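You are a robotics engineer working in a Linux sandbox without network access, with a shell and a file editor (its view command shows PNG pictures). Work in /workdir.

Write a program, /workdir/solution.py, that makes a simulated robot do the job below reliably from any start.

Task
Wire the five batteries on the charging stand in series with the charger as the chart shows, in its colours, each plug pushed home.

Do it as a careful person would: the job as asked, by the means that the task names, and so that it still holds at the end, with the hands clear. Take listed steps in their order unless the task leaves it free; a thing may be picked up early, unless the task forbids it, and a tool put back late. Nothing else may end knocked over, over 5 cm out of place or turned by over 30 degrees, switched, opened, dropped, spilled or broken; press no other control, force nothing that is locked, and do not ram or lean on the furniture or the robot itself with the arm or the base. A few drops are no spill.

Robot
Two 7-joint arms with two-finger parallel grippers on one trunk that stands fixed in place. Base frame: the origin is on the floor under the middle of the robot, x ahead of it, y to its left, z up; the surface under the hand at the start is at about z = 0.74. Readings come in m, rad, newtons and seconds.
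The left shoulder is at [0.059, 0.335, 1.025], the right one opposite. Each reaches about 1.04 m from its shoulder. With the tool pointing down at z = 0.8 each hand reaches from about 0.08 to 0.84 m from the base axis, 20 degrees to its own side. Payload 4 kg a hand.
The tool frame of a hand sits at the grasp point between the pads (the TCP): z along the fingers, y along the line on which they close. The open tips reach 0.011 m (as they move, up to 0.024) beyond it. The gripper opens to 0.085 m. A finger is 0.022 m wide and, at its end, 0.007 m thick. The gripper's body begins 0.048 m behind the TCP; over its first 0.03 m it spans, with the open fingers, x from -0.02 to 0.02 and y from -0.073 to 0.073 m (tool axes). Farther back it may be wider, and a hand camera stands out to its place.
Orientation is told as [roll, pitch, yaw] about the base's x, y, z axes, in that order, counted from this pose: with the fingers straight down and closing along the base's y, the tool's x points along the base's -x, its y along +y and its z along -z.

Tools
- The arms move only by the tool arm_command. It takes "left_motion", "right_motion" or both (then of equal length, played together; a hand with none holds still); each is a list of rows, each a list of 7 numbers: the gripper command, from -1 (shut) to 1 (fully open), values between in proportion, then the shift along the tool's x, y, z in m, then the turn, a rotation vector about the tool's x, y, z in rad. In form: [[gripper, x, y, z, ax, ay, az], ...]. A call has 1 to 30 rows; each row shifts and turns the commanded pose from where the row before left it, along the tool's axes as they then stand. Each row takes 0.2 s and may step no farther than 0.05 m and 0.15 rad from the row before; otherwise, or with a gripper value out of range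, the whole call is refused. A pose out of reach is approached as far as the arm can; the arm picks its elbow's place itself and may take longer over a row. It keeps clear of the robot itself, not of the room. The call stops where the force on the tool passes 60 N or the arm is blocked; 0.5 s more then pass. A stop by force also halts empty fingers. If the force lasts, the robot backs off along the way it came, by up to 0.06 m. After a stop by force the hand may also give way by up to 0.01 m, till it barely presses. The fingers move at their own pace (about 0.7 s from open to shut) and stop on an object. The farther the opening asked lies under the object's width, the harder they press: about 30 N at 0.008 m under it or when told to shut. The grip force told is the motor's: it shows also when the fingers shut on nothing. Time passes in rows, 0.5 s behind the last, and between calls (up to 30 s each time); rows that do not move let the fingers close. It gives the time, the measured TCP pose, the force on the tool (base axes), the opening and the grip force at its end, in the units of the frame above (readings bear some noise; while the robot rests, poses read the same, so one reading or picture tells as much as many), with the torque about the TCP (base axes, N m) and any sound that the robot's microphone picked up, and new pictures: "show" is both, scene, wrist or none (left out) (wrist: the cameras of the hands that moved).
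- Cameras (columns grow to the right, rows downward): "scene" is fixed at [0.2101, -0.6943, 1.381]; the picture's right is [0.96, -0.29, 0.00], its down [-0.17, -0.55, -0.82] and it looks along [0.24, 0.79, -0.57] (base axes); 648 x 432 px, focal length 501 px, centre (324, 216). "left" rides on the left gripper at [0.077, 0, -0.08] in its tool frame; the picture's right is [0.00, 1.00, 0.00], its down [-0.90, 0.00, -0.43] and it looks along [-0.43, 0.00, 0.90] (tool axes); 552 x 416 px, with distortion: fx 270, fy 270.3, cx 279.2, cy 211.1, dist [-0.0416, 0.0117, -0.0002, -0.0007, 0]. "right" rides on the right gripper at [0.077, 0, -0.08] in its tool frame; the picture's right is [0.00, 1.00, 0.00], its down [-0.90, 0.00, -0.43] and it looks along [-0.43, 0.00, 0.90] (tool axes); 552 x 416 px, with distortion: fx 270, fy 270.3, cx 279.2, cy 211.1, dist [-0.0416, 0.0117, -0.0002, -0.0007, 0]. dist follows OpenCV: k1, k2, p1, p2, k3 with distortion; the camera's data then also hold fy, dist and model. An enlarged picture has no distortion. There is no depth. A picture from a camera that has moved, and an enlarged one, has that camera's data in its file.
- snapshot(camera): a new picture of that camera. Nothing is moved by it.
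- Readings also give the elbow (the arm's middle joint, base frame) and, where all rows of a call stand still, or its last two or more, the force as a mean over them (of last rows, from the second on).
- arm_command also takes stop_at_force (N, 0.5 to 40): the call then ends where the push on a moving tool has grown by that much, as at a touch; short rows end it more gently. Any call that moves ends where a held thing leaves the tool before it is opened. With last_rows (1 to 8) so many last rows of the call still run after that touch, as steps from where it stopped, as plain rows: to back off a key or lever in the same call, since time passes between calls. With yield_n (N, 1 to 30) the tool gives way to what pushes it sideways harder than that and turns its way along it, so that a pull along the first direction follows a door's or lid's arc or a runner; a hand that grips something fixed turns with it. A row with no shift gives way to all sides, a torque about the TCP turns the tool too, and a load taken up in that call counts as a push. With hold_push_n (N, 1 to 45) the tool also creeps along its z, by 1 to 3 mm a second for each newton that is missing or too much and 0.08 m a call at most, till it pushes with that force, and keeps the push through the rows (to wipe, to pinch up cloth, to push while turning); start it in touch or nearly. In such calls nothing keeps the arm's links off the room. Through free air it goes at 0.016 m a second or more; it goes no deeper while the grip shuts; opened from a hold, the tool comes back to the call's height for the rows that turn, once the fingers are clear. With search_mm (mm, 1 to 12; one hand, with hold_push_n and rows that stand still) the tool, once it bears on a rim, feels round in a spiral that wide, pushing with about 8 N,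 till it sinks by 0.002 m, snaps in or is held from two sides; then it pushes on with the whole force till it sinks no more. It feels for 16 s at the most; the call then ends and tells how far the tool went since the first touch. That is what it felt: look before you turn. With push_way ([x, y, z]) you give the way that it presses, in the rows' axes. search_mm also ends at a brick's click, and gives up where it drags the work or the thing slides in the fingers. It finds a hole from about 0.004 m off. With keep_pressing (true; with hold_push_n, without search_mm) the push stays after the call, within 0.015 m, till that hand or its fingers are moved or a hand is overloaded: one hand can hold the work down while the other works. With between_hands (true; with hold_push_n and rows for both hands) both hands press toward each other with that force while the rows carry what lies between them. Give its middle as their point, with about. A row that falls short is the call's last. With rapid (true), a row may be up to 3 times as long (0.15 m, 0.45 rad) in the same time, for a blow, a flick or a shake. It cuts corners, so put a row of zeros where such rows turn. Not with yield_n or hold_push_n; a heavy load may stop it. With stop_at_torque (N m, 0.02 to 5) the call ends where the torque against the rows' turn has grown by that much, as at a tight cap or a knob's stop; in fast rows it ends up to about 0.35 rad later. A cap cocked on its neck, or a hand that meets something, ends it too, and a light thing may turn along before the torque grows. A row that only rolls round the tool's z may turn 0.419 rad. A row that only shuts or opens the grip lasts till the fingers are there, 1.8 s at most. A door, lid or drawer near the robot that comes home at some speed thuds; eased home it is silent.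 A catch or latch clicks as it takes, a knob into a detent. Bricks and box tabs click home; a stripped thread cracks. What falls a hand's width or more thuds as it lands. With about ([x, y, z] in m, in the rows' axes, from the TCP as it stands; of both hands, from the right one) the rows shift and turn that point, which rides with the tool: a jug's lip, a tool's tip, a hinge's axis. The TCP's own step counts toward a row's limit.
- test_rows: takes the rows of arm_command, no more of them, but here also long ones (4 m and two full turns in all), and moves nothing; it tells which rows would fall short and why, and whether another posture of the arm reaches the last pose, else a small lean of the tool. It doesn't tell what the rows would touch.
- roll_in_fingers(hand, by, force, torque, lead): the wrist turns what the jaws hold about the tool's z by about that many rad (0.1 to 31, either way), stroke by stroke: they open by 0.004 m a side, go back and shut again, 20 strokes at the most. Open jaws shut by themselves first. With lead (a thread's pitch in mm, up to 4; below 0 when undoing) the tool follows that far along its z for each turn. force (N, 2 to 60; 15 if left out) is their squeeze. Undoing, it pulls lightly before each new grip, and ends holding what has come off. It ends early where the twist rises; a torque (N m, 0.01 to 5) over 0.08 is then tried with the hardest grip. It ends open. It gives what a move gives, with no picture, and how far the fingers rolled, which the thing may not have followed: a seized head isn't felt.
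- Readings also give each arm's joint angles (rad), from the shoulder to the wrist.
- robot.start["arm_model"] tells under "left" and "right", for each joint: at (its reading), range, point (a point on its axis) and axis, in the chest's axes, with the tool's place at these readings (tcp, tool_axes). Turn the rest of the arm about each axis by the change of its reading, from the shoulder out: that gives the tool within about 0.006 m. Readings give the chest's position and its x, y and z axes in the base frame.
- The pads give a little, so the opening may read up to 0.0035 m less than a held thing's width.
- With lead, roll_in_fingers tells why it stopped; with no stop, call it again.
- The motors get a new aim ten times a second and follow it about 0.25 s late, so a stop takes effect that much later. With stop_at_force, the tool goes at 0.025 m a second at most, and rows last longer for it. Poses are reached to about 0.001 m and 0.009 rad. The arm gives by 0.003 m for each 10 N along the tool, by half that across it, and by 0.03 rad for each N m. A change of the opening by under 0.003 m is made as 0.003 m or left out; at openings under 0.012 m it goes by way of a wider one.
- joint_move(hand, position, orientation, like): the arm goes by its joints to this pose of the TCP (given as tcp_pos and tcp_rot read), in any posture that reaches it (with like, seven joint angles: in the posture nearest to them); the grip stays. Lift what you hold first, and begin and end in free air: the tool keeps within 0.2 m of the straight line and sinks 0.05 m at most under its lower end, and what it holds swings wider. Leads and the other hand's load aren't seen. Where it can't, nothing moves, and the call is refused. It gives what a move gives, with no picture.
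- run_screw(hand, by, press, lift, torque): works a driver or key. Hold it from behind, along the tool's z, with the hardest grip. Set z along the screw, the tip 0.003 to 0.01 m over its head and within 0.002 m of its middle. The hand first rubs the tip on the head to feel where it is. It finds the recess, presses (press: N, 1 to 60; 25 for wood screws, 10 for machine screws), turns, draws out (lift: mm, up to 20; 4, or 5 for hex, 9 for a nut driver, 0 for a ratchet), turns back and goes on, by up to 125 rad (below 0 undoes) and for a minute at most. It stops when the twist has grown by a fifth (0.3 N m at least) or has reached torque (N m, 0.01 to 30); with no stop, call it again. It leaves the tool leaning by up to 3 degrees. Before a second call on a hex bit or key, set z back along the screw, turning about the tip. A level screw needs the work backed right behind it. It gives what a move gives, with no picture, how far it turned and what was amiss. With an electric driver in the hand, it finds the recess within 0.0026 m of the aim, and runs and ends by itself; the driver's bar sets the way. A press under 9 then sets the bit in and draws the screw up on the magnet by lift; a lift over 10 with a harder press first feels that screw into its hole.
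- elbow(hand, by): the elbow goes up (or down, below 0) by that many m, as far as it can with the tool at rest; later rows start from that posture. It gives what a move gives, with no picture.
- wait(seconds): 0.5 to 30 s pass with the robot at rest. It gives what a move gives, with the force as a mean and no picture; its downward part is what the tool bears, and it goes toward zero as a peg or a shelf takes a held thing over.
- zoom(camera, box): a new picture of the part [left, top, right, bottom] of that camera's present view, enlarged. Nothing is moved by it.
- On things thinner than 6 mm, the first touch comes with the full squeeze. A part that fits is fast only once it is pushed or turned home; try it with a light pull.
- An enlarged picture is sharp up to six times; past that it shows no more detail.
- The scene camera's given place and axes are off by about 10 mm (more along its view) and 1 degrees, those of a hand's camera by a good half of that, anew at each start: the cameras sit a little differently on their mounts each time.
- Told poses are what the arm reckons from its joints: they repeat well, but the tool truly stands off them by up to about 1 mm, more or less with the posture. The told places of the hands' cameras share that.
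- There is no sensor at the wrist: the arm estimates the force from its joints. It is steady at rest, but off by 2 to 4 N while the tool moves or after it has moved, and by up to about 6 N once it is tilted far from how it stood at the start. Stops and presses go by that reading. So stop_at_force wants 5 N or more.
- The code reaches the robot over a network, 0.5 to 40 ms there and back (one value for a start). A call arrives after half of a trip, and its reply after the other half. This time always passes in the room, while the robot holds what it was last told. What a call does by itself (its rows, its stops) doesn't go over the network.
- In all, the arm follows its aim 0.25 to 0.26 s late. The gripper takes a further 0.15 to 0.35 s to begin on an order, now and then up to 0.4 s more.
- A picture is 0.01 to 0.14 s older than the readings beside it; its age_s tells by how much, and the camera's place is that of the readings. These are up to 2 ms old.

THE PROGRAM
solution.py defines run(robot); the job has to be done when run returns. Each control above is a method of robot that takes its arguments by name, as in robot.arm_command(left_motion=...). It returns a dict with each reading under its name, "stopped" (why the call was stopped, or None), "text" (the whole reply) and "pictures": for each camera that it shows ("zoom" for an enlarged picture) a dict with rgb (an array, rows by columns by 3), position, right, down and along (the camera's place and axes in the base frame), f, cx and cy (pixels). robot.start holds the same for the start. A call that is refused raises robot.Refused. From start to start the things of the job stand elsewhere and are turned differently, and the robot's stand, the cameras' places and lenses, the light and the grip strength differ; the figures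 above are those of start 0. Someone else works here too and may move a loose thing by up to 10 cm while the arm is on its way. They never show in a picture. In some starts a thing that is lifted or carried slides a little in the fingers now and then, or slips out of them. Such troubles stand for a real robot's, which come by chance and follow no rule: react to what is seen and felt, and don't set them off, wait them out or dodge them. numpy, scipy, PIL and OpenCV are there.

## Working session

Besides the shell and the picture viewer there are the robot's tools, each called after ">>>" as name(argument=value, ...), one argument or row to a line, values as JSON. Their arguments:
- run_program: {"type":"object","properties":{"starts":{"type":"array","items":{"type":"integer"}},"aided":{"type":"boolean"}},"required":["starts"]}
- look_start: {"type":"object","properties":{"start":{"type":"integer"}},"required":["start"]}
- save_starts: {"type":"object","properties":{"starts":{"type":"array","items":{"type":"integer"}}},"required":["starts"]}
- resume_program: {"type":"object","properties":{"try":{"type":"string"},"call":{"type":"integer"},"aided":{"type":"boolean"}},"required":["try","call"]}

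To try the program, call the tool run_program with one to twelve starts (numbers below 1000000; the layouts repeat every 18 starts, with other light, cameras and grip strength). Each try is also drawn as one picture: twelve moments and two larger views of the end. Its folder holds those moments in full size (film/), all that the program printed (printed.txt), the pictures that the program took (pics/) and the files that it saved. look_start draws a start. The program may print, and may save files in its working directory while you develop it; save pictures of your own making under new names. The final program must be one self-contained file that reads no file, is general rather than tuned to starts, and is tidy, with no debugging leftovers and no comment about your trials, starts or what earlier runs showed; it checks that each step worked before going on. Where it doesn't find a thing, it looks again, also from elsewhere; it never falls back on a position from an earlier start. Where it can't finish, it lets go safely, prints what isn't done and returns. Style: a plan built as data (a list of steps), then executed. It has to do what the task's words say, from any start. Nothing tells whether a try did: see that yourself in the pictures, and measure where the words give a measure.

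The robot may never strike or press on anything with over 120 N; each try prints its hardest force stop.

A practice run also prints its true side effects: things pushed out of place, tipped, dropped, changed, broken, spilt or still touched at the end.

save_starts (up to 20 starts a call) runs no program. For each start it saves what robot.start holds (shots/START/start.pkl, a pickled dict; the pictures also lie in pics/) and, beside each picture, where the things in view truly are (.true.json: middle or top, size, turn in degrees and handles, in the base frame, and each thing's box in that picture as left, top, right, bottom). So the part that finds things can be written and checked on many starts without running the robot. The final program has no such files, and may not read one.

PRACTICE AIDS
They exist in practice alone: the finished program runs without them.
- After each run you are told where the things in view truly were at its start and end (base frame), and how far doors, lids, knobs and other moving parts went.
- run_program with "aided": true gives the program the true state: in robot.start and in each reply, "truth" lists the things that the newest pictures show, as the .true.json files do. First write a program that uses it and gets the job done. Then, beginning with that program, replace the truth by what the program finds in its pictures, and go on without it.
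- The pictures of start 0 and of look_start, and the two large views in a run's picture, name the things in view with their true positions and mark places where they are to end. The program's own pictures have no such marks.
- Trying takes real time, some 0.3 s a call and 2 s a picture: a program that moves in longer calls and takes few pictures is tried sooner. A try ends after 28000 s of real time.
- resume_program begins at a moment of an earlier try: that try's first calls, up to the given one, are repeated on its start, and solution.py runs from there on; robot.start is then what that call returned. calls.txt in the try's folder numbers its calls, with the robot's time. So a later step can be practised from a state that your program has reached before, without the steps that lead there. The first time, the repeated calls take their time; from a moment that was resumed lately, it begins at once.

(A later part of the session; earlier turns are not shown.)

View /workdir/pics/m.png

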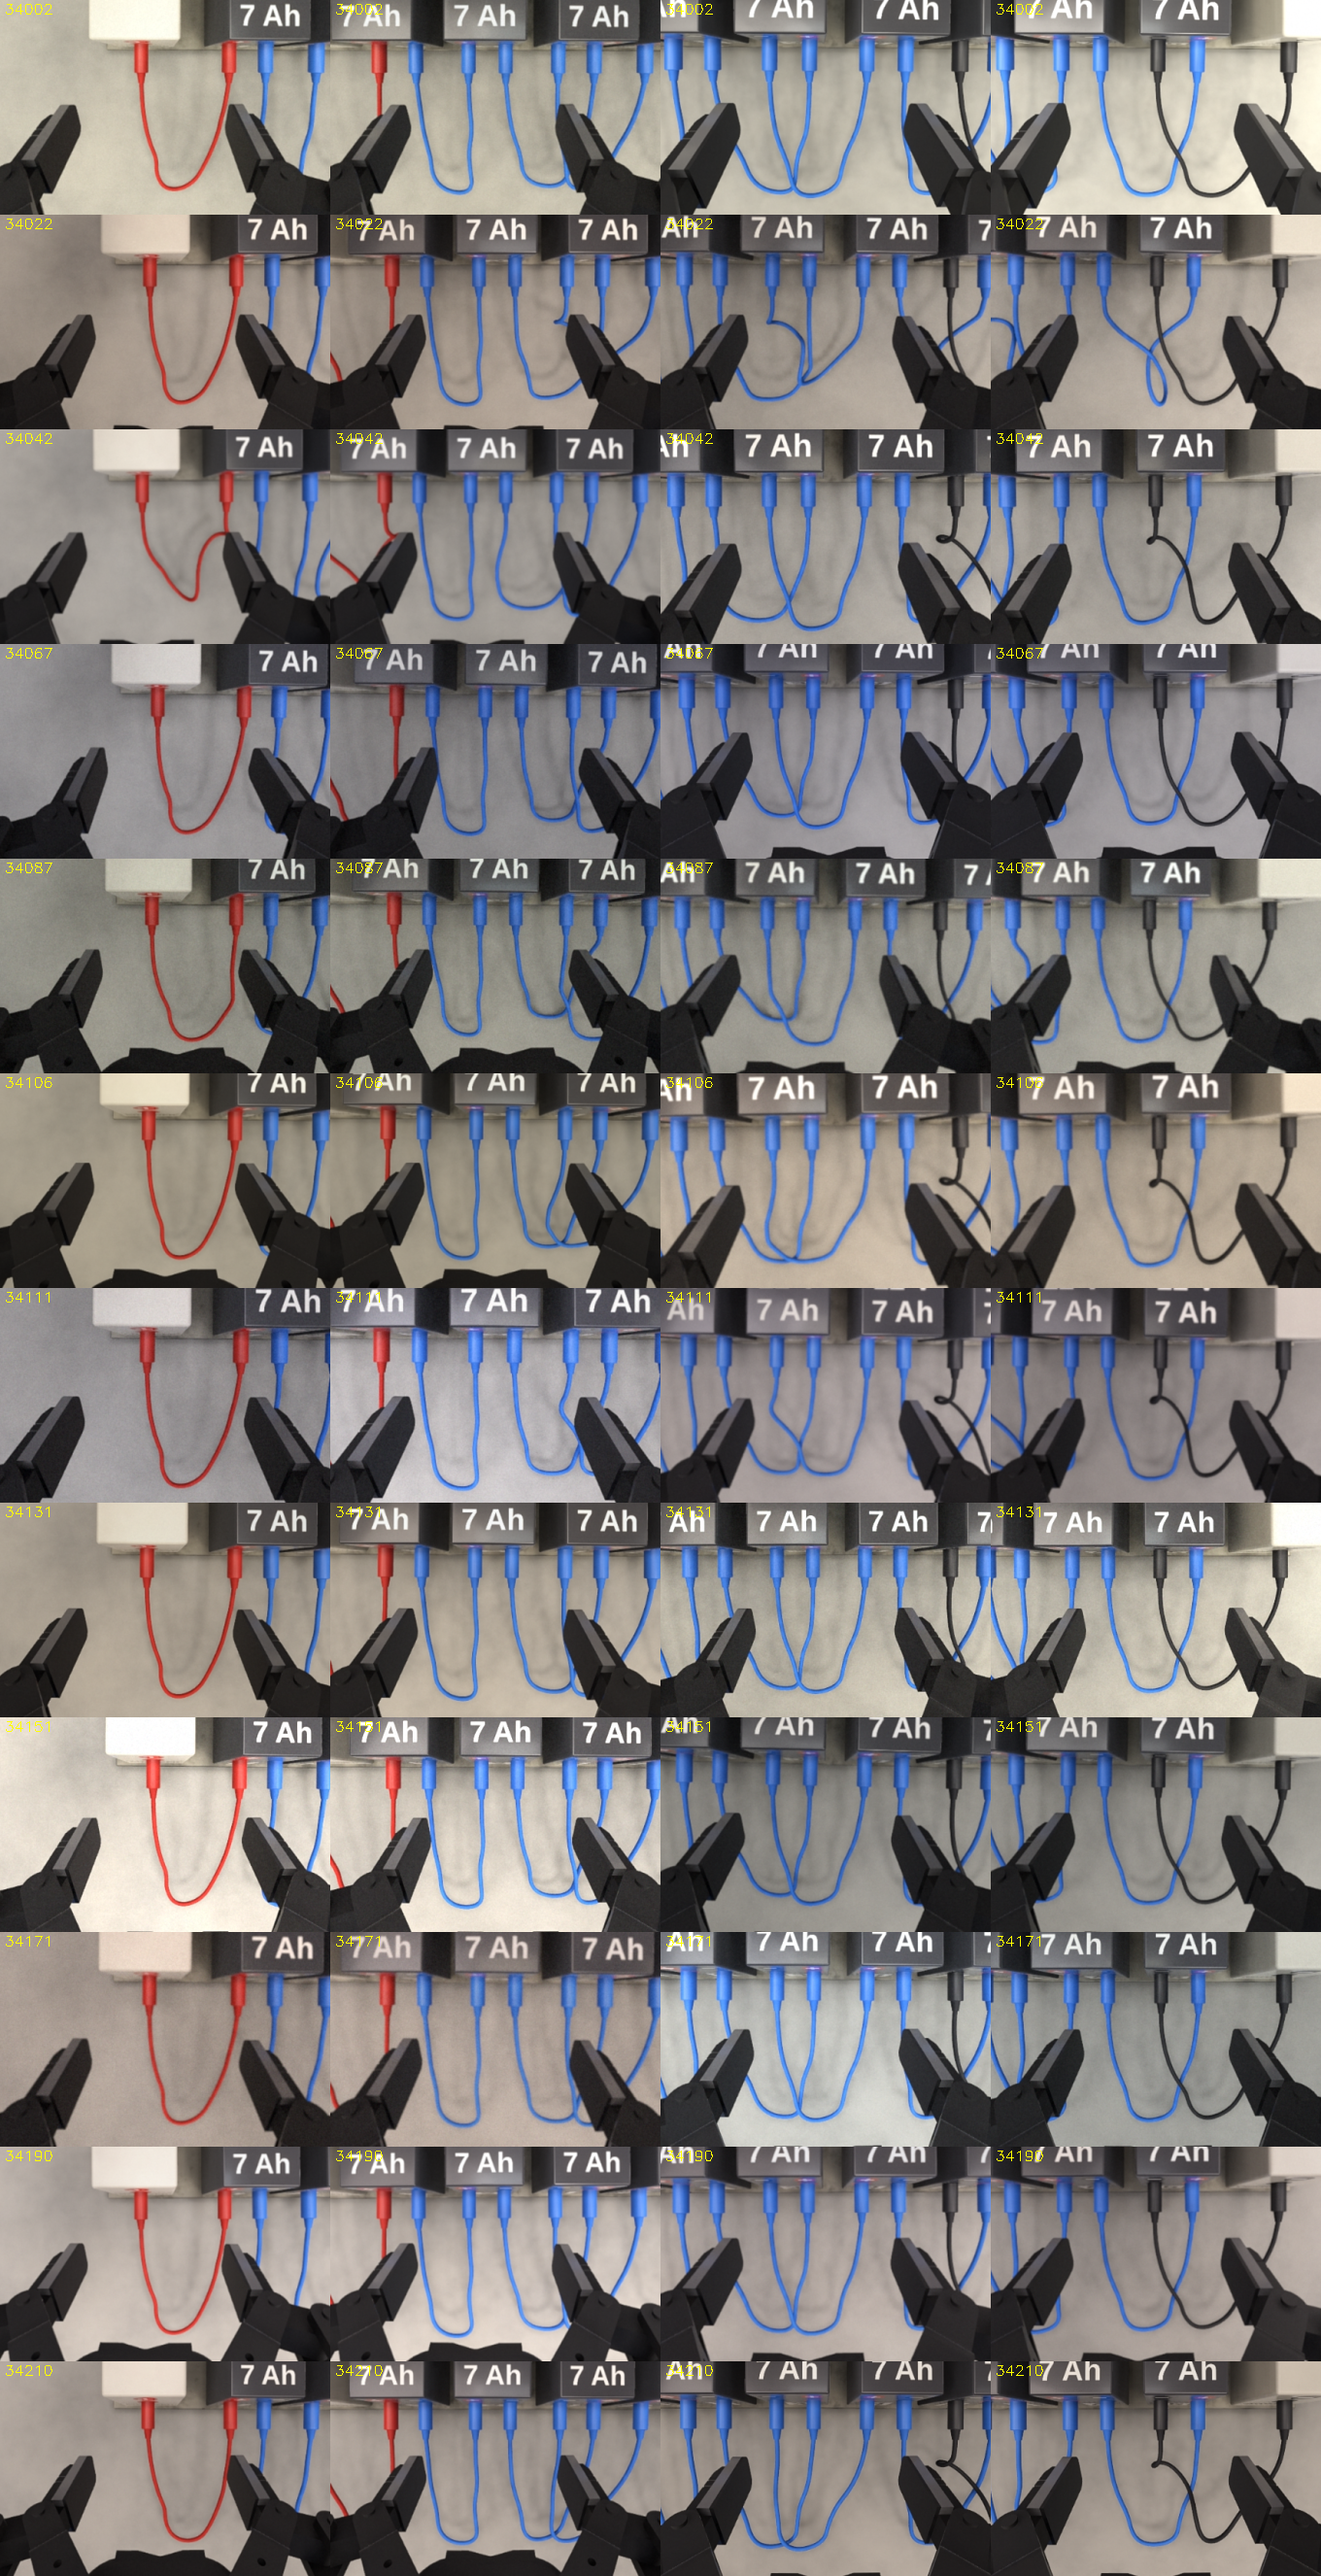

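```bash
cd /workdir && sed -n 900,1290p solution.py
```

```text
    """How much of a plug's pin shows in an enlarged view from above: 0 if it is home, None if there is no plug."""
    grain = 0.0001
    out, across = np.arange(-0.004, 0.054, grain), np.arange(-0.004, 0.0041, 0.0005)
    points = stand.socket(socket) - out[:, None, None] * stand.inward + across[:, None] * stand.left
    own, brass, other, known = np.moveaxis(view.sample(view.maps[colour], points), -1, 0)
    bare = grain * int((np.sort(brass, axis=1)[out < PIN_LENGTH, -3] > 0.6).sum())
    gap = bare if bare > 0.00035 else 0.0
    body = (out > gap + 0.004) & (out < gap + BARREL_LENGTH + 0.006)
    return gap if (own + 0.5 * other)[body].sum(0).max() >= 0.5 * known[body].sum(0).max() else None


# ---------------------------------------------------------------- grasps

GRASP_TILT = 0.30       # of the fingers against a plug's normal, so that the hand stays clear of the stand
GRASP_BACK = 0.017      # from the barrel's front to where it is held
GRASP_DEPTH = 0.0212    # from the TCP along the fingers to the plug's axis
CARRY_HEIGHT = 0.095    # of a plug over the table, clear of the loops
COVER_COST = 4.0        # of lifting a plug from under another lead's loop
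SNAG_COST = 8.0         # of catching a plugged-in cable with the fingers or the pin


@dataclass
class Grasp:
    """A way to take a plug. `draw` is the shift along the table before it is lifted; `direct` tells whether it
    can go into a socket without being laid down first."""
    hand: str
    tilt: float
    reverse: bool
    back: float
    width: float = 0.024
    shift: float = 0.0
    draw: np.ndarray = None
    direct: bool = False
    cost: float = 0.0

    def pose(self, stand, plug):
        axes = tool_axes(self.tilt, plug.yaw, self.reverse)
        at = plug.front - self.back * plug.way - GRASP_DEPTH * axes[:, 2] + self.shift * axes[:, 1]
        return at + UP * max(stand.table + 0.0007 - lowest_tip((at, axes)), 0.0), axes


def lowest_tip(pose):
    at, axes = pose
    return at[2] + TIP_REACH * axes[2, 2] - FINGER_HALF_WIDTH * abs(axes[2, 0])


def in_tool(pose, plug):
    """The plug in the frame of a tool at this pose."""
    return Plug(plug.colour, (plug.front - pose[0]) @ pose[1], plug.way @ pose[1], plug.score)


def in_room(pose, held):
    return Plug(held.colour, pose[0] + pose[1] @ held.front, pose[1] @ held.way, held.score)


def hold_tilt(held):
    """The tool's tilt at which a held plug lies level."""
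    return float(np.arctan2(held.way[2], abs(held.way[0])))


def pose_for(held, front, yaw, tilt=None):
    """The tool pose that puts a held plug's front at a point, level and with this heading."""
    axes = tool_axes(hold_tilt(held) if tilt is None else tilt, 0.0, held.way[0] > 0)
    way = axes @ held.way
    axes = turn([0.0, 0.0, yaw - np.arctan2(way[1], way[0])]) @ axes
    return front - axes @ held.front, axes


def collides(scene, pose, width):
    """Whether the fingers, the gripper's body or its camera would touch the table, the stand or a seated plug."""
    solids = finger_solids(width, 0.001) + [box_corners([-0.045, 0.0, 0.075], [-0.045, 0.0, 0.045], [-0.085]),
                                            CAMERA_AT + box_corners(*[[-0.022, 0.022]] * 3)]
    share = np.linspace(0.0, 0.5, 4)[:, None, None, None]
    points = np.vstack([(solid[:, None] * share + solid[None] * (1 - share)).reshape(-1, 3) for solid in solids])
    inward, left, height = scene.stand.local(pose[0] + points @ pose[1].T).T
    face, foot = (inward > -0.001) & (height < STAND_HEIGHT + 0.004), (inward > -0.016) & (height < 0.007)
    hits = (height < -0.002) | (abs(left) < 0.338) & (face | foot)
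    among_plugs = (inward > -0.036) & (height < SOCKET_HEIGHT + BARREL_RADIUS)
    for k in [plug.socket for plug in scene.plugs if plug.socket is not None]:
        hits |= among_plugs & (abs(left - SOCKET_Y[k]) < BARREL_RADIUS + 0.001)
    return bool(hits.any())


def crowding(stand, balls, pose, width):
    """How much is in the way of fingers that come down to this pose and shut."""
    x, y, z = ((balls[:, :3] - pose[0]) @ pose[1]).T
    radius, hardness = balls[:, 3] + 0.001, balls[:, 4]
    low = 0.25 + 0.75 * ramp(balls[:, 2] - stand.table, 0.03, 0.012)
    along = np.minimum(FINGER_HALF_WIDTH + radius - abs(x), TIP_REACH + radius - z)
    under = np.minimum(along, 0.0037 + radius - abs(abs(y) - width / 2 - 0.0037))
    pinched = np.minimum(along, np.minimum(width / 2 - abs(y), z - 0.008))
    trapped = np.minimum(along, width / 2 - abs(y))
    brushed = np.minimum(0.02 + radius - abs(x), np.minimum(0.008 - z, 0.03 - z - abs(y)))
    harm = hardness * low * np.maximum(ramp(under, 0, 0.003), ramp(pinched, 0, 0.002))
    return float((harm + 0.15 * ramp(trapped, 0, 0.003) + 0.03 * ramp(brushed, 0, 0.01)).sum()) / 4


def snags(stand, cables, pose, width, shift=np.zeros(3)):
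    """Whether fingers that come down to this pose and then make this shift would catch one of the raised cables."""
    raised = cables[cables[:, 2] > stand.table + 0.015]
    x, y, z = ((raised - pose[0] - np.linspace(0.0, 1.0, 11)[:, None, None] * shift) @ pose[1]).T
    return bool(((abs(x) < FINGER_HALF_WIDTH + 0.003) & (abs(y) < width / 2 + 0.007) & (z < TIP_REACH)).any())


def hooks_itself(lead, plug, shift=np.zeros(3)):
    """Whether a plug lies under its own cable where that comes from a socket, and is not clear of it after this
    shift. If it is lifted there, its pin takes the cable along and pinches it against the battery."""
    offsets = lead.path_from(plug)[len(lead.path) // 2:, None] - plug_line(plug, PIN_LENGTH)
    near, still_near = [np.linalg.norm((offsets - by)[..., :2], axis=2) < 0.014 for by in (0.0, shift)]
    return lead.anchored and bool((near & (offsets[..., 2] > 0.004)).any() and still_near.any())


def ways_out(scene, plug):
    """The shifts along the table that bring a plug out from under the loops, the shortest first."""
    lead = scene.lead_of(plug)
    yaws = plug.yaw + np.pi + np.array([0.0, 0.6, -0.6, 1.2, -1.2])
    shifts = np.vstack([length * heading(yaws) for length in (0.025, 0.04, 0.06, 0.08)])
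    body = plug.front + np.linspace(PIN_LENGTH, -0.055, 9)[:, None] * plug.way
    clear = scene.room_map(lead)(body + shifts[:, None])[0].min(1) > 0.014
    slack = np.linalg.norm(plug.tail + shifts - lead.other(plug).tail, axis=1) < 0.8 * CABLE_LENGTH
    return [shift for shift in shifts[clear & slack] if not hooks_itself(lead, plug, shift)]


def carry_strain(stand, hand, start, end):
    """The greatest strain on the way from one pose to another, at the height at which plugs are carried."""
    swing = SIDE[hand] * (outward_yaw(hand, end[1]) - outward_yaw(hand, start[1]))
    height = stand.table + CARRY_HEIGHT + GRASP_DEPTH
    shift = (end[0] - start[0])[:2]
    return max(strain(hand, (np.r_[start[0][:2] + share * shift, height], turn(UP * swing * share) @ start[1]))
               for share in (0.0, 0.25, 0.5, 0.75))


def rank_grasps(scene, plug, socket):
    """The ways to take a plug that is meant for this socket, the best first."""
    stand, lead, balls, covered = scene.stand, scene.lead_of(plug), scene.obstacles(plug), scene.covered_to(plug)
    balls = balls[np.linalg.norm(balls[:, :2] - plug.middle[:2], axis=1) < 0.09]
    loops, hooked = scene.loops(lead), hooks_itself(lead, plug)
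    cables = np.vstack([loops, lead.path_from(plug)[8:]])
    cover = SNAG_COST * hooked + (0.0 if covered is None else COVER_COST * (1 - 0.75 * ramp(covered, 0.06, 0.11)))
    draws = ways_out(scene, plug) if (hooked if covered is None else covered < 0.02) else []
    leans = [(plug.pitch + lean, True) for lean in (GRASP_TILT, 0.2, 0.42)]
    leans += [(tilt, False) for tilt in (0.05, -0.15, -0.35)]
    gapes = [(0.024, 0), (0.019, 0), (0.021, 0.0015), (0.021, -0.0015), (0.026, 0.004), (0.026, -0.004)]
    grasps = []
    backs = (GRASP_BACK, 0.021, 0.013, 0.006, -0.004)
    for (tilt, fits), back, reverse in itertools.product(leans, backs, (False, True)):
        options = [Grasp("", tilt, reverse, back, width, shift) for width, shift in gapes]
        for option in options:
            pose = option.pose(stand, plug)
            option.cost = (crowding(stand, balls, pose, option.width) + 0.1 * (option.width < 0.02)
                           + 25 * abs(option.shift) + SNAG_COST * snags(stand, cables, pose, option.width))
        grasp = min(options, key=lambda option: option.cost)
        at, axes = pose = grasp.pose(stand, plug)
        if not -0.6 < tilt < 0.62 or collides(scene, pose, grasp.width):
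            continue
        grasp.draw = next((draw for draw in draws if not snags(stand, loops, pose, 0.02, draw)
                           and not collides(scene, (at + draw, axes), 0.02)), None)
        lifted, lifting = (at, cover) if grasp.draw is None else (at + grasp.draw, 0.2 + 5 * np.linalg.norm(grasp.draw))
        seated = pose_for(in_tool(pose, plug), stand.socket(socket), stand.yaw)
        for hand in HANDS:
            take = max(strain(hand, (place, axes)) for place in (at, lifted, lifted + 0.09 * UP))
            if take < 1:
                give = max(strain(hand, seated), carry_strain(stand, hand, (lifted, axes), seated))
                direct = fits and back > 0.015 and give < 1
                cost = (grasp.cost + lifting + take + (give + abs(tilt - plug.pitch - GRASP_TILT) if direct else 3.0)
                        + 0.35 * reverse + 30 * abs(back - GRASP_BACK) - 0.3 * SIDE[hand] * SOCKET_Y[socket])
                grasps.append(replace(grasp, hand=hand, direct=direct, cost=cost))
    return sorted(grasps, key=lambda grasp: grasp.cost)


def trailing_cost(scene, plug, socket, side):
    """How awkwardly the lead's other plug, which trails on this side, will lie once this one is in the socket."""
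    stand, lead = scene.stand, scene.lead_of(plug)
    aside = side * (stand.local(lead.other(plug).middle)[1] - SOCKET_Y[socket])
    reach = np.clip(0.04 + 0.65 * aside, 0.0, 0.165)
    body = np.array([stand.at(-0.04 - reach / 2, SOCKET_Y[socket] + side * (reach - back), 0) for back in (0, 0.03)])
    crossed = ramp(aside, 0.0, -0.04)
    return float(2 * ramp(scene.room_map(lead)(body)[0], 0.02, 0.0).mean() + 1.2 * ramp(reach, 0.11, 0.05)
                 + 1.5 * crossed)


def anchor_cost(stand, middles, ways, socket, anchor):
    """How much the cable that comes from the socket `anchor` would hang over a plug at these places, or curl.

    It curls where it has to turn by much more than an even arc to that place would.
    """
    inward, left, _ = (stand.local(middles) - [0.0, SOCKET_Y[anchor], 0.0]).T
    overhung = ramp(abs(left), 0.065, 0.03) * ramp(inward, -0.21, -0.17)
    ahead, aside, _ = (ways @ stand.axes).T
    quarter = np.sign(SOCKET_Y[socket] - SOCKET_Y[anchor]) * np.pi / 2
    turning = wrap(np.arctan2(aside, ahead) - quarter) - quarter
    arc = 2 * np.arctan2(0.024 * aside - left, 0.024 * ahead - inward - BARREL_LENGTH - BOOT_LENGTH)
    return 2 * overhung + 4 * ramp(abs(turning - arc), 3.0, 4.7)


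def spot_cost(stand, room, middles, ways, socket, anchor):
    """How awkward a plug is to take for this socket when it lies at these places."""
    loops, clutter = room(middles[:, None] + np.linspace(-0.03, 0.03, 7)[:, None] * ways[:, None]).min(-1)
    inward, left, _ = stand.local(middles).T
    return (COVER_COST * ramp(loops, 0.02, 0.0) + ramp(loops, 0.055, 0.02) + 1.5 * ramp(clutter, 0.025, 0.005)
            + 0.35 * np.arccos(np.clip(ways @ stand.inward, -1, 1)) + 2 * abs(left - SOCKET_Y[socket])
            + 5 * ramp(inward, -0.19, -0.28) + 5 * ramp(abs(left), 0.39, 0.46) + 3 * ramp(middles[:, 0], 0.38, 0.28)
            + (0.0 if anchor is None else anchor_cost(stand, middles, ways, socket, anchor)))


def resting_place(scene, plug, held, hand, start, socket, shunned):
    """The tool pose that lays a held plug down in the clear, near its socket, away from the shunned places and
    pointing at the stand if it can."""
    stand, lead = scene.stand, scene.lead_of(plug)
    tilt = float(np.clip(hold_tilt(held), -0.35, 0.55))
    grid = box_corners(np.arange(-0.22, -0.07, 0.02), SOCKET_Y[socket] + np.arange(-0.3, 0.31, 0.02),
                       (0, 0.6, -0.6, 1.3, -1.3))
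    middles = np.array([stand.at(inward, left, BARREL_RADIUS + 0.001) for inward, left, _ in grid])
    ways = heading(stand.yaw + grid[:, 2])
    costs = spot_cost(stand, scene.room_map(lead), middles, ways, socket, lead.other(plug).socket)
    costs += sum(1.5 * ramp(np.linalg.norm((middles - place)[:, :2], axis=1), 0.08, 0.02) for place in shunned)
    if lead.anchored:
        costs += 10 * ramp(np.linalg.norm(middles - 0.024 * ways - lead.other(plug).tail, axis=1), 0.19, 0.25)
    for k in np.argsort(costs):
        at, axes = pose_for(held, middles[k] + ways[k] * BARREL_LENGTH / 2, stand.yaw + grid[k, 2], tilt)
        laid = in_room((at, axes), held)
        lowest = min(lowest_tip((at, axes)), min((laid.front + PIN_LENGTH * laid.way)[2], laid.tail[2]) - PIN_RADIUS)
        pose = at + UP * max(stand.table + 0.001 - lowest, 0.0), axes
        within_reach = strain(hand, pose) < 0.7 and carry_strain(stand, hand, start, pose) < 0.9
        if within_reach and not collides(scene, pose, 0.03):
            return pose
    return None


@dataclass
class Tug:
    """A way to draw a plug into the clear by its cable: the pose in which that is pinched, and the pull."""
    hand: str
    pose: tuple
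    pull: np.ndarray
    cost: float
    width: float = 0.018


def trail(pinch, middle, length, pulls):
    """Where a plug's middle trails, seen from above, after each of these pulls on a limp cable."""
    middles = np.tile(middle, (len(pulls), 1))
    for share in np.linspace(0.0, 1.0, 13):
        arms = (middles - pinch - share * pulls) * [1, 1, 0]
        middles = middles - unit(arms) * np.maximum(np.linalg.norm(arms, axis=1, keepdims=True) - length, 0)
    return middles


def rank_tugs(scene, plug, socket):
    """The ways to draw a plug to a better place by its cable, the best first.

    A plug ends up somewhere between where a limp cable and where a stiff one would take it. If it lies against
    the lead's other plug, that one mostly comes along.
    """
    stand, lead, covered, around = scene.stand, scene.lead_of(plug), scene.covered_to(plug), scene.obstacles(None)
    path, room, anchor = lead.path_from(plug), scene.room_map(lead), lead.other(plug).socket
    pulls = np.vstack([length * heading(np.arange(16) * np.pi / 8) for length in (0.04, 0.07, 0.10, 0.13, 0.17)])
    shares, loops, tugs = np.linspace(0.0, 1.0, 13)[:, None, None], scene.loops(lead), []
    paired = covered is None and gap_between(plug_line(plug), plug_line(lead.other(plug))) < 0.02
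    for k in range(3, len(path) - 22 if lead.anchored else len(path) // 2, 2):
        pinch, behind, ahead = path[k], k * CABLE_STRIDE, (len(path) - k) * CABLE_STRIDE
        ends = pinch + pulls
        limp = trail(pinch, plug.middle, (np.linalg.norm(pinch - plug.middle) + behind + 0.024) / 2, pulls)
        costs = (3 * behind + 2 * np.linalg.norm(pulls, axis=1) + 10 * ramp(stand.local(ends)[:, 0], -0.30, -0.36)
                 + 3 * ramp(room(pinch + shares * pulls)[0], 0.02, 0.005).mean(0)
                 + COVER_COST * (covered is not None and behind < covered + 0.012) + 2.5 * paired)
        for stiffness in (0.2, 0.8):
            middles = limp + stiffness * (plug.middle + pulls - limp)
            costs += (spot_cost(stand, room, middles, unit((middles - ends) * [1, 1, 0]), socket, anchor)
                      + COVER_COST * ramp(room(ends + shares * (middles - ends))[0].min(0), 0.012, 0.0)) / 2
        if lead.anchored:
            costs += 20 * ramp(np.linalg.norm(ends - lead.other(plug).tail, axis=1) / ahead, 0.8, 0.95)
        balls = around[np.linalg.norm(around[:, None, :3] - path[None, max(k - 5, 0):k + 6], axis=2).min(1) > 0.003]
        rest = path[abs(np.arange(len(path)) - k) > 8]
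        spot = Plug(plug.colour, pinch - 0.006 * UP, unit(path[k - 2] - path[k + 2]))
        for hand, tilt, reverse in itertools.product(HANDS, (0.0, 0.3, -0.3), (False, True)):
            at, axes = pose = Grasp(hand, tilt, reverse, 0.0).pose(stand, spot)
            first = max(strain(hand, pose), strain(hand, (at + 0.09 * UP, axes)))
            if first > 0.9 or collides(scene, pose, Tug.width):
                continue
            first += (2 * crowding(stand, balls, pose, Tug.width) + SNAG_COST / 2 * snags(stand, rest, pose, Tug.width)
                      + abs(tilt) * (3 if pinch[2] < stand.table + 0.01 else 0.5) + 2 * abs(spot.way[2])
                      + 0.1 * reverse)
            for j in np.argsort(costs)[:6]:
                last = strain(hand, (at + pulls[j], axes))
                if last < 0.9 and not collides(scene, (at + pulls[j], axes), Tug.width):
                    cost = costs[j] + first + last + SNAG_COST * snags(stand, loops, pose, Tug.width, pulls[j])
                    tugs.append(Tug(hand, pose, pulls[j], float(cost)))
    return sorted(tugs, key=lambda tug: tug.cost)


# ---------------------------------------------------------------- the plan

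@dataclass
class Step:
    """Join two sockets with a lead of this colour, which was last seen at `near` along the stand."""
    colour: str
    sockets: tuple
    near: float = 0.0

    @property
    def middle(self):
        return float(SOCKET_Y[list(self.sockets)].mean())


def socket_name(stand, index):
    owner = "the charger" if index in (0, 11) else f"battery {(index + 1) // 2}"
    return f"{'plus' if stand.plus[index] else 'minus'} of {owner}"


def build_plan(stand):
    """The chart: red from the charger's plus to plus of 1, blue from each minus to the next plus, black from
    minus of 5 to the charger's minus. Worked from the middle outward, no lead has to cross a finished one."""
    plus = [k for k in range(1, 11) if stand.plus[k]]
    minus = [k for k in range(1, 11) if not stand.plus[k]]
    steps = ([Step("red", (0, plus[0]))] + [Step("blue", pair) for pair in zip(minus, plus[1:])]
             + [Step("black", (minus[-1], 11))])
    return sorted(steps, key=lambda step: abs(step.middle))


def share_out(plan, scene):
    """Give each step a lead of its colour, in the order in which they lie along the stand."""
    for colour in COLOURS:
        steps = sorted((step for step in plan if step.colour == colour), key=lambda step: step.middle)
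        places = sorted(scene.stand.local(lead.path[[0, -1]])[:, 1].mean() for lead in scene.free_leads(colour))
        for k, step in enumerate(steps):
            step.near = float(places[k]) if len(places) == len(steps) else step.middle


# ---------------------------------------------------------------- doing it

STANDOFF = 0.026
SURE_MARGIN = 10.0
SAG = 0.0007    # rad for each newton, by which the hand tips forward as it pushes
STRAIGHT = [(0.0, 0.0)] * 2
LEANS = STRAIGHT + [(radius * np.sin(angle), radius * np.cos(angle))
                    for radius, count in [(0.025, 6), (0.05, 10), (0.078, 14)]
                    for angle in np.arange(count) * 2 * np.pi / count]


class Job:
    """Carries out the plan with one hand at a time."""

    def __init__(self, robot):
        self.rig = Rig(robot)
        self.hand = "right"
        self.stand = None
        self.plan = []
        self.mates = {}         # for each socket, the one it is to be joined to
        self.seated = {}        # for each filled socket, the colour of its plug
        self.home = {}          # for each socket, whether its plug was last heard or seen to be home
        self.known_leads = []   # the loose leads whose two ends were clearly seen to belong together
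        self.failures = []      # the places and grasps of the moves that did not work out
        self.stiff = set()      # the sockets in which a plug did not snap home
        self.tugs = 0           # in the present step
        self.laid = []          # the places where a plug was laid down in the present step
        self.random = np.random.default_rng(0)

    # ------------------------------------------------------------ getting about and looking

    def use(self, hand):
        """Work on with this hand; the other one makes room."""
        if hand != self.hand:
            self.rig.park(self.hand)
            self.hand = hand
        return hand

    def travel(self, pose, width=FULL_OPENING):
        """Take the empty hand to a pose, passing above the stand and the leads. Tells whether it got there."""
        rig, hand, safe = self.rig, self.hand, self.stand.table + 0.16
        for again in (False, True):
            if again or rig.contorted(hand):
                rig.park(hand)
            route = [(np.r_[at[:2], safe], axes) for at, axes in [rig.aim[hand], pose] if at[2] < safe]
            rig.move(hand, *route, pose, width=width, still=2)
            if rig.is_at(hand, pose) and not rig.contorted(hand):
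                break
        return rig.is_at(hand, pose)

    def look(self, inward, left, height, tilt, reverse=False):
        """A view from a camera at this place over the table, or as near to it as the arm gets with ease."""
        stand, hand, poses = self.stand, self.hand, []
        yaw = stand.yaw + SIDE[hand] * 0.15 * (not reverse)
        for give in sorted(np.arange(-0.4, 0.61, 0.05), key=abs):
            axes = tool_axes(tilt + give * (0.4 if give < 0 else 1), yaw, reverse)
            poses.append((stand.at(inward - 0.15 * give, left, height - 0.1 * abs(give)) - axes @ CAMERA_AT, axes))
        self.travel(min(poses, key=lambda pose: max(strain(hand, pose), 0.6)))
        return read_colours(self.rig.view(hand), stand)

    def views_around(self, left, wide, vary):
        """Three views of the table around this place along the stand, beginning on the side where the hand is."""
```

```bash
cd /workdir && sed -n 1290,1650p solution.py
```

```text
        """Three views of the table around this place along the stand, beginning on the side where the hand is."""
        if SIDE[self.hand] * left < -0.06:
            self.use(HANDS[int(left < 0)])
        wide *= 1 if self.stand.local(self.rig.aim[self.hand][0])[1] > left else -1
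        places = np.array([(-0.15, wide, 0.34, -0.25), (-0.27, 0.0, 0.33, -0.08), (-0.15, -wide, 0.34, -0.25)])
        places[:, :2] += [0.0, left] + vary * self.random.uniform(-1, 1, (3, 2))
        return [self.look(*place) for place in places]

    def read(self, views, span):
        scene = read_scene(views, self.stand, self.seated, self.mates, span, self.known_leads)
        self.known_leads += [lead for lead in scene.leads if not lead.anchored and lead.margin > 20]
        return scene

    def survey(self, left=None, vary=0.0):
        """The scene around this place along the stand, or all of it, from places varied by up to `vary`."""
        if left is None:
            sides = SIDE[self.hand] * np.array([1, -1])
            views = [view for side in sides for view in self.views_around(side * 0.19, 0.13, vary)]
            return self.read(views, (-0.55, 0.55))
        return self.read(self.views_around(left, 0.11, vary), (left - 0.3, left + 0.3))

    def closer_look(self, scene, lead):
        """The scene again, with more views from nearer and from other sides of a lead that is in doubt."""
        inward, left, _ = self.stand.local(lead.path).mean(0)
        views = [self.look(inward - 0.07, left + 0.07, 0.26, -0.05), self.look(inward, left - 0.05, 0.26, -0.35)]
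        return self.read(scene.views + views, (left - 0.35, left + 0.35))

    def spot_again(self, plug):
        """Look at the plug from just above it; its exact place, if it still lies where it lay."""
        view = read_colours(self.rig.view(self.hand), self.stand)

        def score(trials):
            ways = heading(trials[:, 2], plug.pitch)
            fronts = np.c_[trials[:, :2], np.full(len(trials), plug.middle[2])] + ways * BARREL_LENGTH / 2
            shifts = np.linalg.norm(trials[:, :2] - plug.middle[:2], axis=1)
            return plug_scores([view], plug.colour, fronts, ways, 0.0014) - 8 * shifts

        best, value = climb(score, [*plug.middle[:2], plug.yaw], [0.0015, 0.0015, 0.05])
        if value < min(0.45, plug.score - 0.25) or np.linalg.norm(best[:2] - plug.middle[:2]) > 0.007:
            raise Trouble("the plug is no longer where it was seen")
        way = heading(best[2], plug.pitch)
        return Plug(plug.colour, np.r_[best[:2], plug.middle[2]] + way * BARREL_LENGTH / 2, way, value)

    # ------------------------------------------------------------ choosing

    def candidates(self, step, scene):
        """The plugs that could be moved next for this step, each with its socket and a cost."""
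        filled = [k for k in step.sockets if k in self.seated]
        if filled:
            first = scene.in_socket(filled[0])
            lead = scene.lead_of(first)
            return [(lead.other(first), self.mates[filled[0]], 0.0)] if lead else []
        options = []
        for lead in scene.free_leads(step.colour):
            plugs = sorted(lead.plugs, key=lambda plug: -self.stand.local(lead.path_from(plug)[14])[1])
            left = self.stand.local(lead.path[[0, -1]])[:, 1].mean()
            for plug, socket, side in zip(plugs, step.sockets, (-1, 1)):
                beneath = ramp(plug.pitch - lead.other(plug).pitch, 0.04, 0.08)
                cost = 25 * abs(left - step.near) + 1.5 * beneath + trailing_cost(scene, plug, socket, side)
                options.append((plug, socket, cost))
        return [option for option in options if option[2] < min(cost for _, _, cost in options) + 4]

    def choose(self, step, scene):
        """The best next move for this step: a plug, its socket and a grasp or a tug. None if there is none."""
        def tried(plug, grasp):
            return sum(0.7 * (1 + (old.hand == grasp.hand) + (old.back == grasp.back))
                       + 1.4 * (abs(old.tilt - grasp.tilt) < 0.05)
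                       for place, old in self.failures if np.linalg.norm(plug.front - place) < 0.015)

        moves = []
        for plug, socket, cost in self.candidates(step, scene):
            ways = [(grasp.cost + tried(plug, grasp) + 0.5 * len(self.laid) * (not grasp.direct), grasp)
                    for grasp in rank_grasps(scene, plug, socket)]
            if all(own > 2.0 for own, _ in ways):
                ways += [(tug.cost + 1.0 + self.tugs * self.random.uniform(0.3, 0.9), tug)
                         for tug in rank_tugs(scene, plug, socket)]
            moves += [(cost + own + 0.15 * (way.hand != self.hand), plug, socket, way) for own, way in ways]
        return min(moves, key=lambda move: move[0])[1:] if moves else None

    # ------------------------------------------------------------ handling

    def hover(self, pose, width):
        at, axes = pose
        if not self.travel((at - 0.075 * axes[:, 2], axes), width):
            raise Trouble("the hand does not get there")

    def close_in(self, pose):
        """Go down from above a pose, feeling for anything in the way, and shut the fingers."""
        rig, hand, (at, axes) = self.rig, self.hand, pose
        rig.move(hand, (at - 0.022 * axes[:, 2], axes), step=0.02)
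        if not rig.feel(hand, pose, 8, 0.004) or not rig.is_at(hand, pose, 0.004):
            self.let_go()
            raise Trouble("something is in the way of the fingers")
        rig.move(hand, width=0.0)

    def let_go(self):
        """Open the fingers a little and draw them back the way they came."""
        rig, hand = self.rig, self.hand
        rig.move(hand, width=max(0.023, rig.width[hand]))
        at, axes = rig.aim[hand]
        rig.move(hand, (at - 0.07 * axes[:, 2], axes), step=0.024)

    def back_out(self, entry):
        """Let go and rise until no loop can hang on the fingers. If one does, leave by the pose they came in at."""
        rig, hand = self.rig, self.hand
        rig.move(hand, width=0.023)
        for force, way_back in [(11, []), (15, [entry]), (30, [])]:
            for at, axes in way_back:
                rig.feel(hand, (np.r_[rig.aim[hand][0][:2], at[2] + 0.015], axes), force)
                rig.feel(hand, (at + 0.015 * UP, axes), force)
            at, axes = rig.aim[hand]
            top = np.r_[at[:2] - 0.07 * axes[:2, 2], self.stand.table + 0.21], axes
            if rig.feel(hand, (at - 0.05 * axes[:, 2], axes), force) and rig.feel(hand, top, force):
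                return

    def pull_clear(self, tug):
        rig, hand = self.rig, self.use(tug.hand)
        self.tugs += 1
        self.hover(tug.pose, tug.width)
        self.close_in(tug.pose)
        caught = 0.001 < rig.opening(hand) < 0.012
        if caught:
            at, axes = tug.pose[0] + 0.008 * UP, tug.pose[1]
            rig.move(hand, (at, axes), (at + tug.pull, axes), step=0.005, stop_at_force=9)
        self.back_out(tug.pose)
        if not caught:
            raise Trouble("the fingers did not shut on the cable")

    def take(self, plug, grasp):
        """Grip the plug and lift it; gives its place in the tool's frame."""
        rig, stand, hand = self.rig, self.stand, self.use(grasp.hand)
        self.hover(grasp.pose(stand, plug), grasp.width)
        plug = self.spot_again(plug)
        at, axes = pose = grasp.pose(stand, plug)
        self.close_in(pose)
        held = in_tool(rig.pose(hand), plug)
        held.front[1] = 0.0
        route = [at] if grasp.draw is None else [at + 0.003 * UP, at + 0.003 * UP + grasp.draw]
        route.append(route[-1] - 0.03 * axes[:, 2])
        route.append(route[-1] + UP * max(stand.table + CARRY_HEIGHT + at[2] - plug.middle[2] - route[-1][2], 0.0))
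        for before, place in zip(route, route[1:]):
            if not self.holds_plug() or not rig.feel(hand, (place, axes), 12):
                rig.feel(hand, (before, axes), 12)
                self.back_out(pose)
                raise Trouble("the plug did not come up freely with the fingers")
        return held

    def holds_plug(self):
        return 0.007 < self.rig.opening(self.hand) < 0.022

    def carry(self, pose):
        """Take the held plug over the other leads to above a pose, then down to it, unless its cable holds it back.
        Tells whether it got there."""
        rig, hand = self.rig, self.hand
        at, axes = rig.aim[hand]
        height = max(self.stand.table + CARRY_HEIGHT + GRASP_DEPTH, pose[0][2])
        route = [(np.r_[at[:2], height], axes)] if at[2] < height - 0.01 else []
        route += [(np.r_[pose[0][:2], height], pose[1]), pose]
        if not all(rig.feel(hand, place, 14) for place in route):
            return False
        rig.move(hand, pose, still=1)
        return self.holds_plug() and rig.is_at(hand, pose)

    def lay_down(self, *poses):
        """Put the held plug on the table, at the first of these poses that it gets to, so that it can be taken anew."""
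        rig, hand = self.rig, self.hand
        for pose in poses:
            if pose and self.holds_plug():
                self.laid.append(pose[0])
                if self.carry((pose[0] + 0.015 * UP, pose[1])):
                    rig.move(hand, pose, step=0.004, stop_at_force=7)
                    break
        self.back_out(rig.aim[hand])

    def depth(self, held, hole):
        """How deep the held plug's pin is in the hole."""
        return (in_room(self.rig.pose(self.hand), held).front - hole) @ self.stand.inward + PIN_LENGTH

    def push(self, held, hole, force, idle, leans):
        """Push the held plug on with this force, over the reading when idle, and give way to any from the side.
        Where it sticks, lean it in these ways. Tells whether it was heard to snap home."""
        rig, stand, hand = self.rig, self.stand, self.hand
        straight, leans = rig.aim[hand][1], list(leans)
        while leans and "snap" not in rig.heard and self.depth(held, hole) < PIN_LENGTH + 0.003:
            (at, axes), before = rig.aim[hand], self.depth(held, hole)
            pivot, missing = hole + at - rig.pose(hand)[0], rig.force(hand) - idle + force * stand.inward
            leant = turn(leans[0][0] * UP + (leans[0][1] - SAG * force) * stand.left) @ straight
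            shift = np.clip(missing / ARM_STIFFNESS, -0.004, 0.004)
            rig.move(hand, (pivot + leant @ axes.T @ (at - pivot) + shift, leant), pressing=True)
            stuck = self.depth(held, hole) - before < 0.0004 and missing @ stand.inward < 6
            if stuck or np.linalg.norm(at - rig.pose(hand)[0]) > 0.03:
                leans.pop(0)
        snapped = "snap" in rig.heard
        rig.move(hand, rig.pose(hand), step=0.008, pressing=True)
        return snapped

    def insert(self, held, socket):
        """Put the held plug into the socket and let go; tells whether it was heard to snap home.

        A plug that does not snap is drawn out again the first time, and left to be pressed home after that.
        """
        rig, stand, hand, hole = self.rig, self.stand, self.hand, self.stand.socket(socket)

        def pose_at(depth):
            return pose_for(held, hole + (depth - PIN_LENGTH) * stand.inward, stand.yaw)

        if not self.carry(pose_at(-STANDOFF)):
            raise Trouble("the hand does not get there" if self.holds_plug() else "the plug slipped out of the fingers")
        rig.move(hand, pose_at(-0.003), step=0.012, still=1)
        idle = rig.force(hand)
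        rig.move(hand, pose_at(0.017), step=0.003, stop_at_force=11, pressing=True)
        if self.depth(held, hole) < 0.008:
            rig.move(hand, still=2, hold_push_n=12, search_mm=5, push_way=held.way.tolist(), pressing=True)
            rig.aim[hand] = rig.pose(hand)
        entered = self.depth(held, hole) > 0.004
        force = float(np.clip(0.72 * rig.reading[hand + "_grasp_force"], 19, 23))
        snapped = entered and self.push(held, hole, force, idle, LEANS)
        if not snapped and (not entered or socket not in self.stiff):
            if entered:
                self.stiff.add(socket)
            rig.move(hand, pose_at(-STANDOFF), step=0.006)
            raise Trouble("the plug did not snap home" if entered else "the pin did not find the hole")
        self.let_go()
        return snapped

    def press_home(self, socket, gap, leans):
        """Push a plug that stands out of its socket by the back of its barrel."""
        rig, stand, hole = self.rig, self.stand, self.stand.socket(socket)
        axes, front = tool_axes(0.1, stand.yaw), hole - (gap + 0.002) * stand.inward
        pose = front - (BARREL_LENGTH + FINGER_HALF_WIDTH) * stand.inward - 0.016 * axes[:, 2], axes
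        hand = self.use(min(HANDS, key=lambda hand: strain(hand, pose) + 0.3 * (hand != self.hand)))
        self.hover(pose, 0.02)
        self.close_in(pose)
        held = in_tool(pose, Plug(self.seated[socket], front, stand.inward))
        self.push(held, hole, 27.0, rig.force(hand), leans)
        self.let_go()

    def move_plug(self, scene, plug, socket, grasp):
        """Take a plug to its socket or, if it is not held well for that, to a clear part of the table. One that
        does not go in is put back where it was lifted."""
        held, (at, axes) = self.take(plug, grasp), grasp.pose(self.stand, plug)
        lifted = (at if grasp.draw is None else at + grasp.draw), axes
        clear = resting_place(scene, plug, held, self.hand, lifted, socket, self.laid)
        if not grasp.direct or not 0.0115 < self.rig.opening(self.hand) < 0.0165:
            self.lay_down(clear, lifted)
            return
        try:
            snapped = self.insert(held, socket)
        except Trouble:
            self.lay_down(lifted, clear)
            raise
        self.seated[socket], self.home[socket] = plug.colour, snapped
        if not snapped:
            self.inspect([socket])

    # ------------------------------------------------------------ checking and running the plan

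    def gap_at(self, socket):
        """See how far the plug stands out of its socket; None if it is not in it.

        A plug that lies on the table below seems to be in the socket from one side at most.
        """
        if SIDE[self.hand] * SOCKET_Y[socket] < -0.05:
            self.use(HANDS[int(SOCKET_Y[socket] < 0)])
        stand, hand, gaps = self.stand, self.hand, []
        for aside in (0.07, -0.04):
            view = self.look(-0.016, SOCKET_Y[socket] + SIDE[hand] * aside, 0.26, 0.44, reverse=True)
            view = self.rig.view(hand, view.box_around(stand.socket(socket) - 0.025 * stand.inward, 0.22))
            gaps.append(socket_gap(read_colours(view, stand), stand, self.seated[socket], socket))
        return None if None in gaps else max(gaps)

    def inspect(self, sockets):
        """Look at these sockets, press home the plugs that stand out and give up those that came out."""
        for socket in sorted(sockets, key=lambda k: -SIDE[self.hand] * SOCKET_Y[k]):
            gap = self.gap_at(socket)
            for leans in (STRAIGHT, LEANS):
                if gap:
                    try:
                        self.press_home(socket, gap, leans)
                    except Trouble as trouble:
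                        print(f"The plug in {socket_name(self.stand, socket)} stands out: {trouble}.")
                    gap = self.gap_at(socket)
            self.home[socket] = gap == 0
            if gap is None:
                del self.seated[socket]

    def is_wired(self, step):
        return all(k in self.seated for k in step.sockets)

    def wire(self, step):
        """Carry out one step of the plan, looking afresh before every move."""
        lost, doubts, self.tugs, self.laid = 0, 0, 0, []
        for _ in range(24):
            if self.rig.popped:
                self.rig.popped = False
                self.inspect(list(self.seated))
            if self.is_wired(step):
                return
            scene = self.survey(None if lost % 2 else (step.middle + step.near) / 2, 0.04 * (lost > 0))
            choice = self.choose(step, scene)
            if choice and scene.lead_of(choice[0]).margin < SURE_MARGIN:
                scene = self.closer_look(scene, scene.lead_of(choice[0]))
                choice = self.choose(step, scene)
            lost = 0 if choice else lost + 1
            if choice is None:
                if lost == 2:
                    self.inspect([k for k in step.sockets if k in self.seated])
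                continue
            plug, socket, way = choice
            lead = scene.lead_of(plug)
            step.near = float(self.stand.local(lead.path[[0, -1]])[:, 1].mean())
            try:
                if isinstance(way, Tug):
                    self.pull_clear(way)
                elif lead.anchored and lead.margin < SURE_MARGIN and step.colour == "blue" and doubts < 2:
                    doubts += 1
                    self.move_plug(scene, plug, socket, replace(way, direct=False))
                else:
                    self.move_plug(scene, plug, socket, way)
            except Trouble as trouble:
                print(f"The {step.colour} plug for {socket_name(self.stand, socket)}: {trouble}. Looking again.")
                if isinstance(way, Grasp):
                    self.failures.append((plug.front, way))

    def do(self):
        """Build the plan and carry it out; a finished step that comes undone is made good before going on."""
        self.stand = find_stand(self.rig)
        self.plan = build_plan(self.stand)
        self.mates = {k: other for step in self.plan for k, other in itertools.permutations(step.sockets)}
        share_out(self.plan, self.survey())
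        for _ in range(3):
            for count, step in enumerate(self.plan):
                finished = [earlier for earlier in self.plan[:count] if self.is_wired(earlier)]
                for due in [step] + finished:
                    self.wire(due)
            self.inspect(list(self.seated))
            if not self.undone() and not self.rig.popped:
                return

    def undone(self):
        if not self.plan:
            return ["no lead is plugged in"]
        return [f"no {step.colour} plug is home in {socket_name(self.stand, k)}"
                for step in self.plan for k in step.sockets if not self.home.get(k)]


def run(robot):
    job = Job(robot)
    try:
        job.do()
    except (Trouble, robot.Refused) as trouble:
        print(f"The work is broken off: {trouble}.")
    for hand in HANDS:
        job.rig.park(hand)
    undone = "; ".join(job.undone())
    print(f"Not done: {undone}." if undone else "All twelve plugs are home, wired as the chart shows.")
```

```bash
cd /workdir && cat > dev/o46.py <<'E'
import sys,glob,cv2,numpy as np
ims=[]
for run in sys.argv[1:]:
    fs=sorted(glob.glob(f'/workdir/runs/{run}/pics/*zoom*.png'),key=lambda f:int(f.split('/')[-1].split('_')[0]))[-12:]
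    for f in (fs[9],fs[11]):
        im=cv2.imread(f); im=cv2.resize(im,(330,248),interpolation=cv2.INTER_AREA); cv2.putText(im,run[9:],(4,14),0,.5,(0,255,255),1); ims.append(im)
M=np.vstack([np.hstack(ims[i:i+4]) for i in range(0,len(ims),4)]); cv2.imwrite('/workdir/pics/m2.png',M)
E
python3 dev/o46.py $(cd runs; ls -d 031_*)
```

```text
(no output)
```

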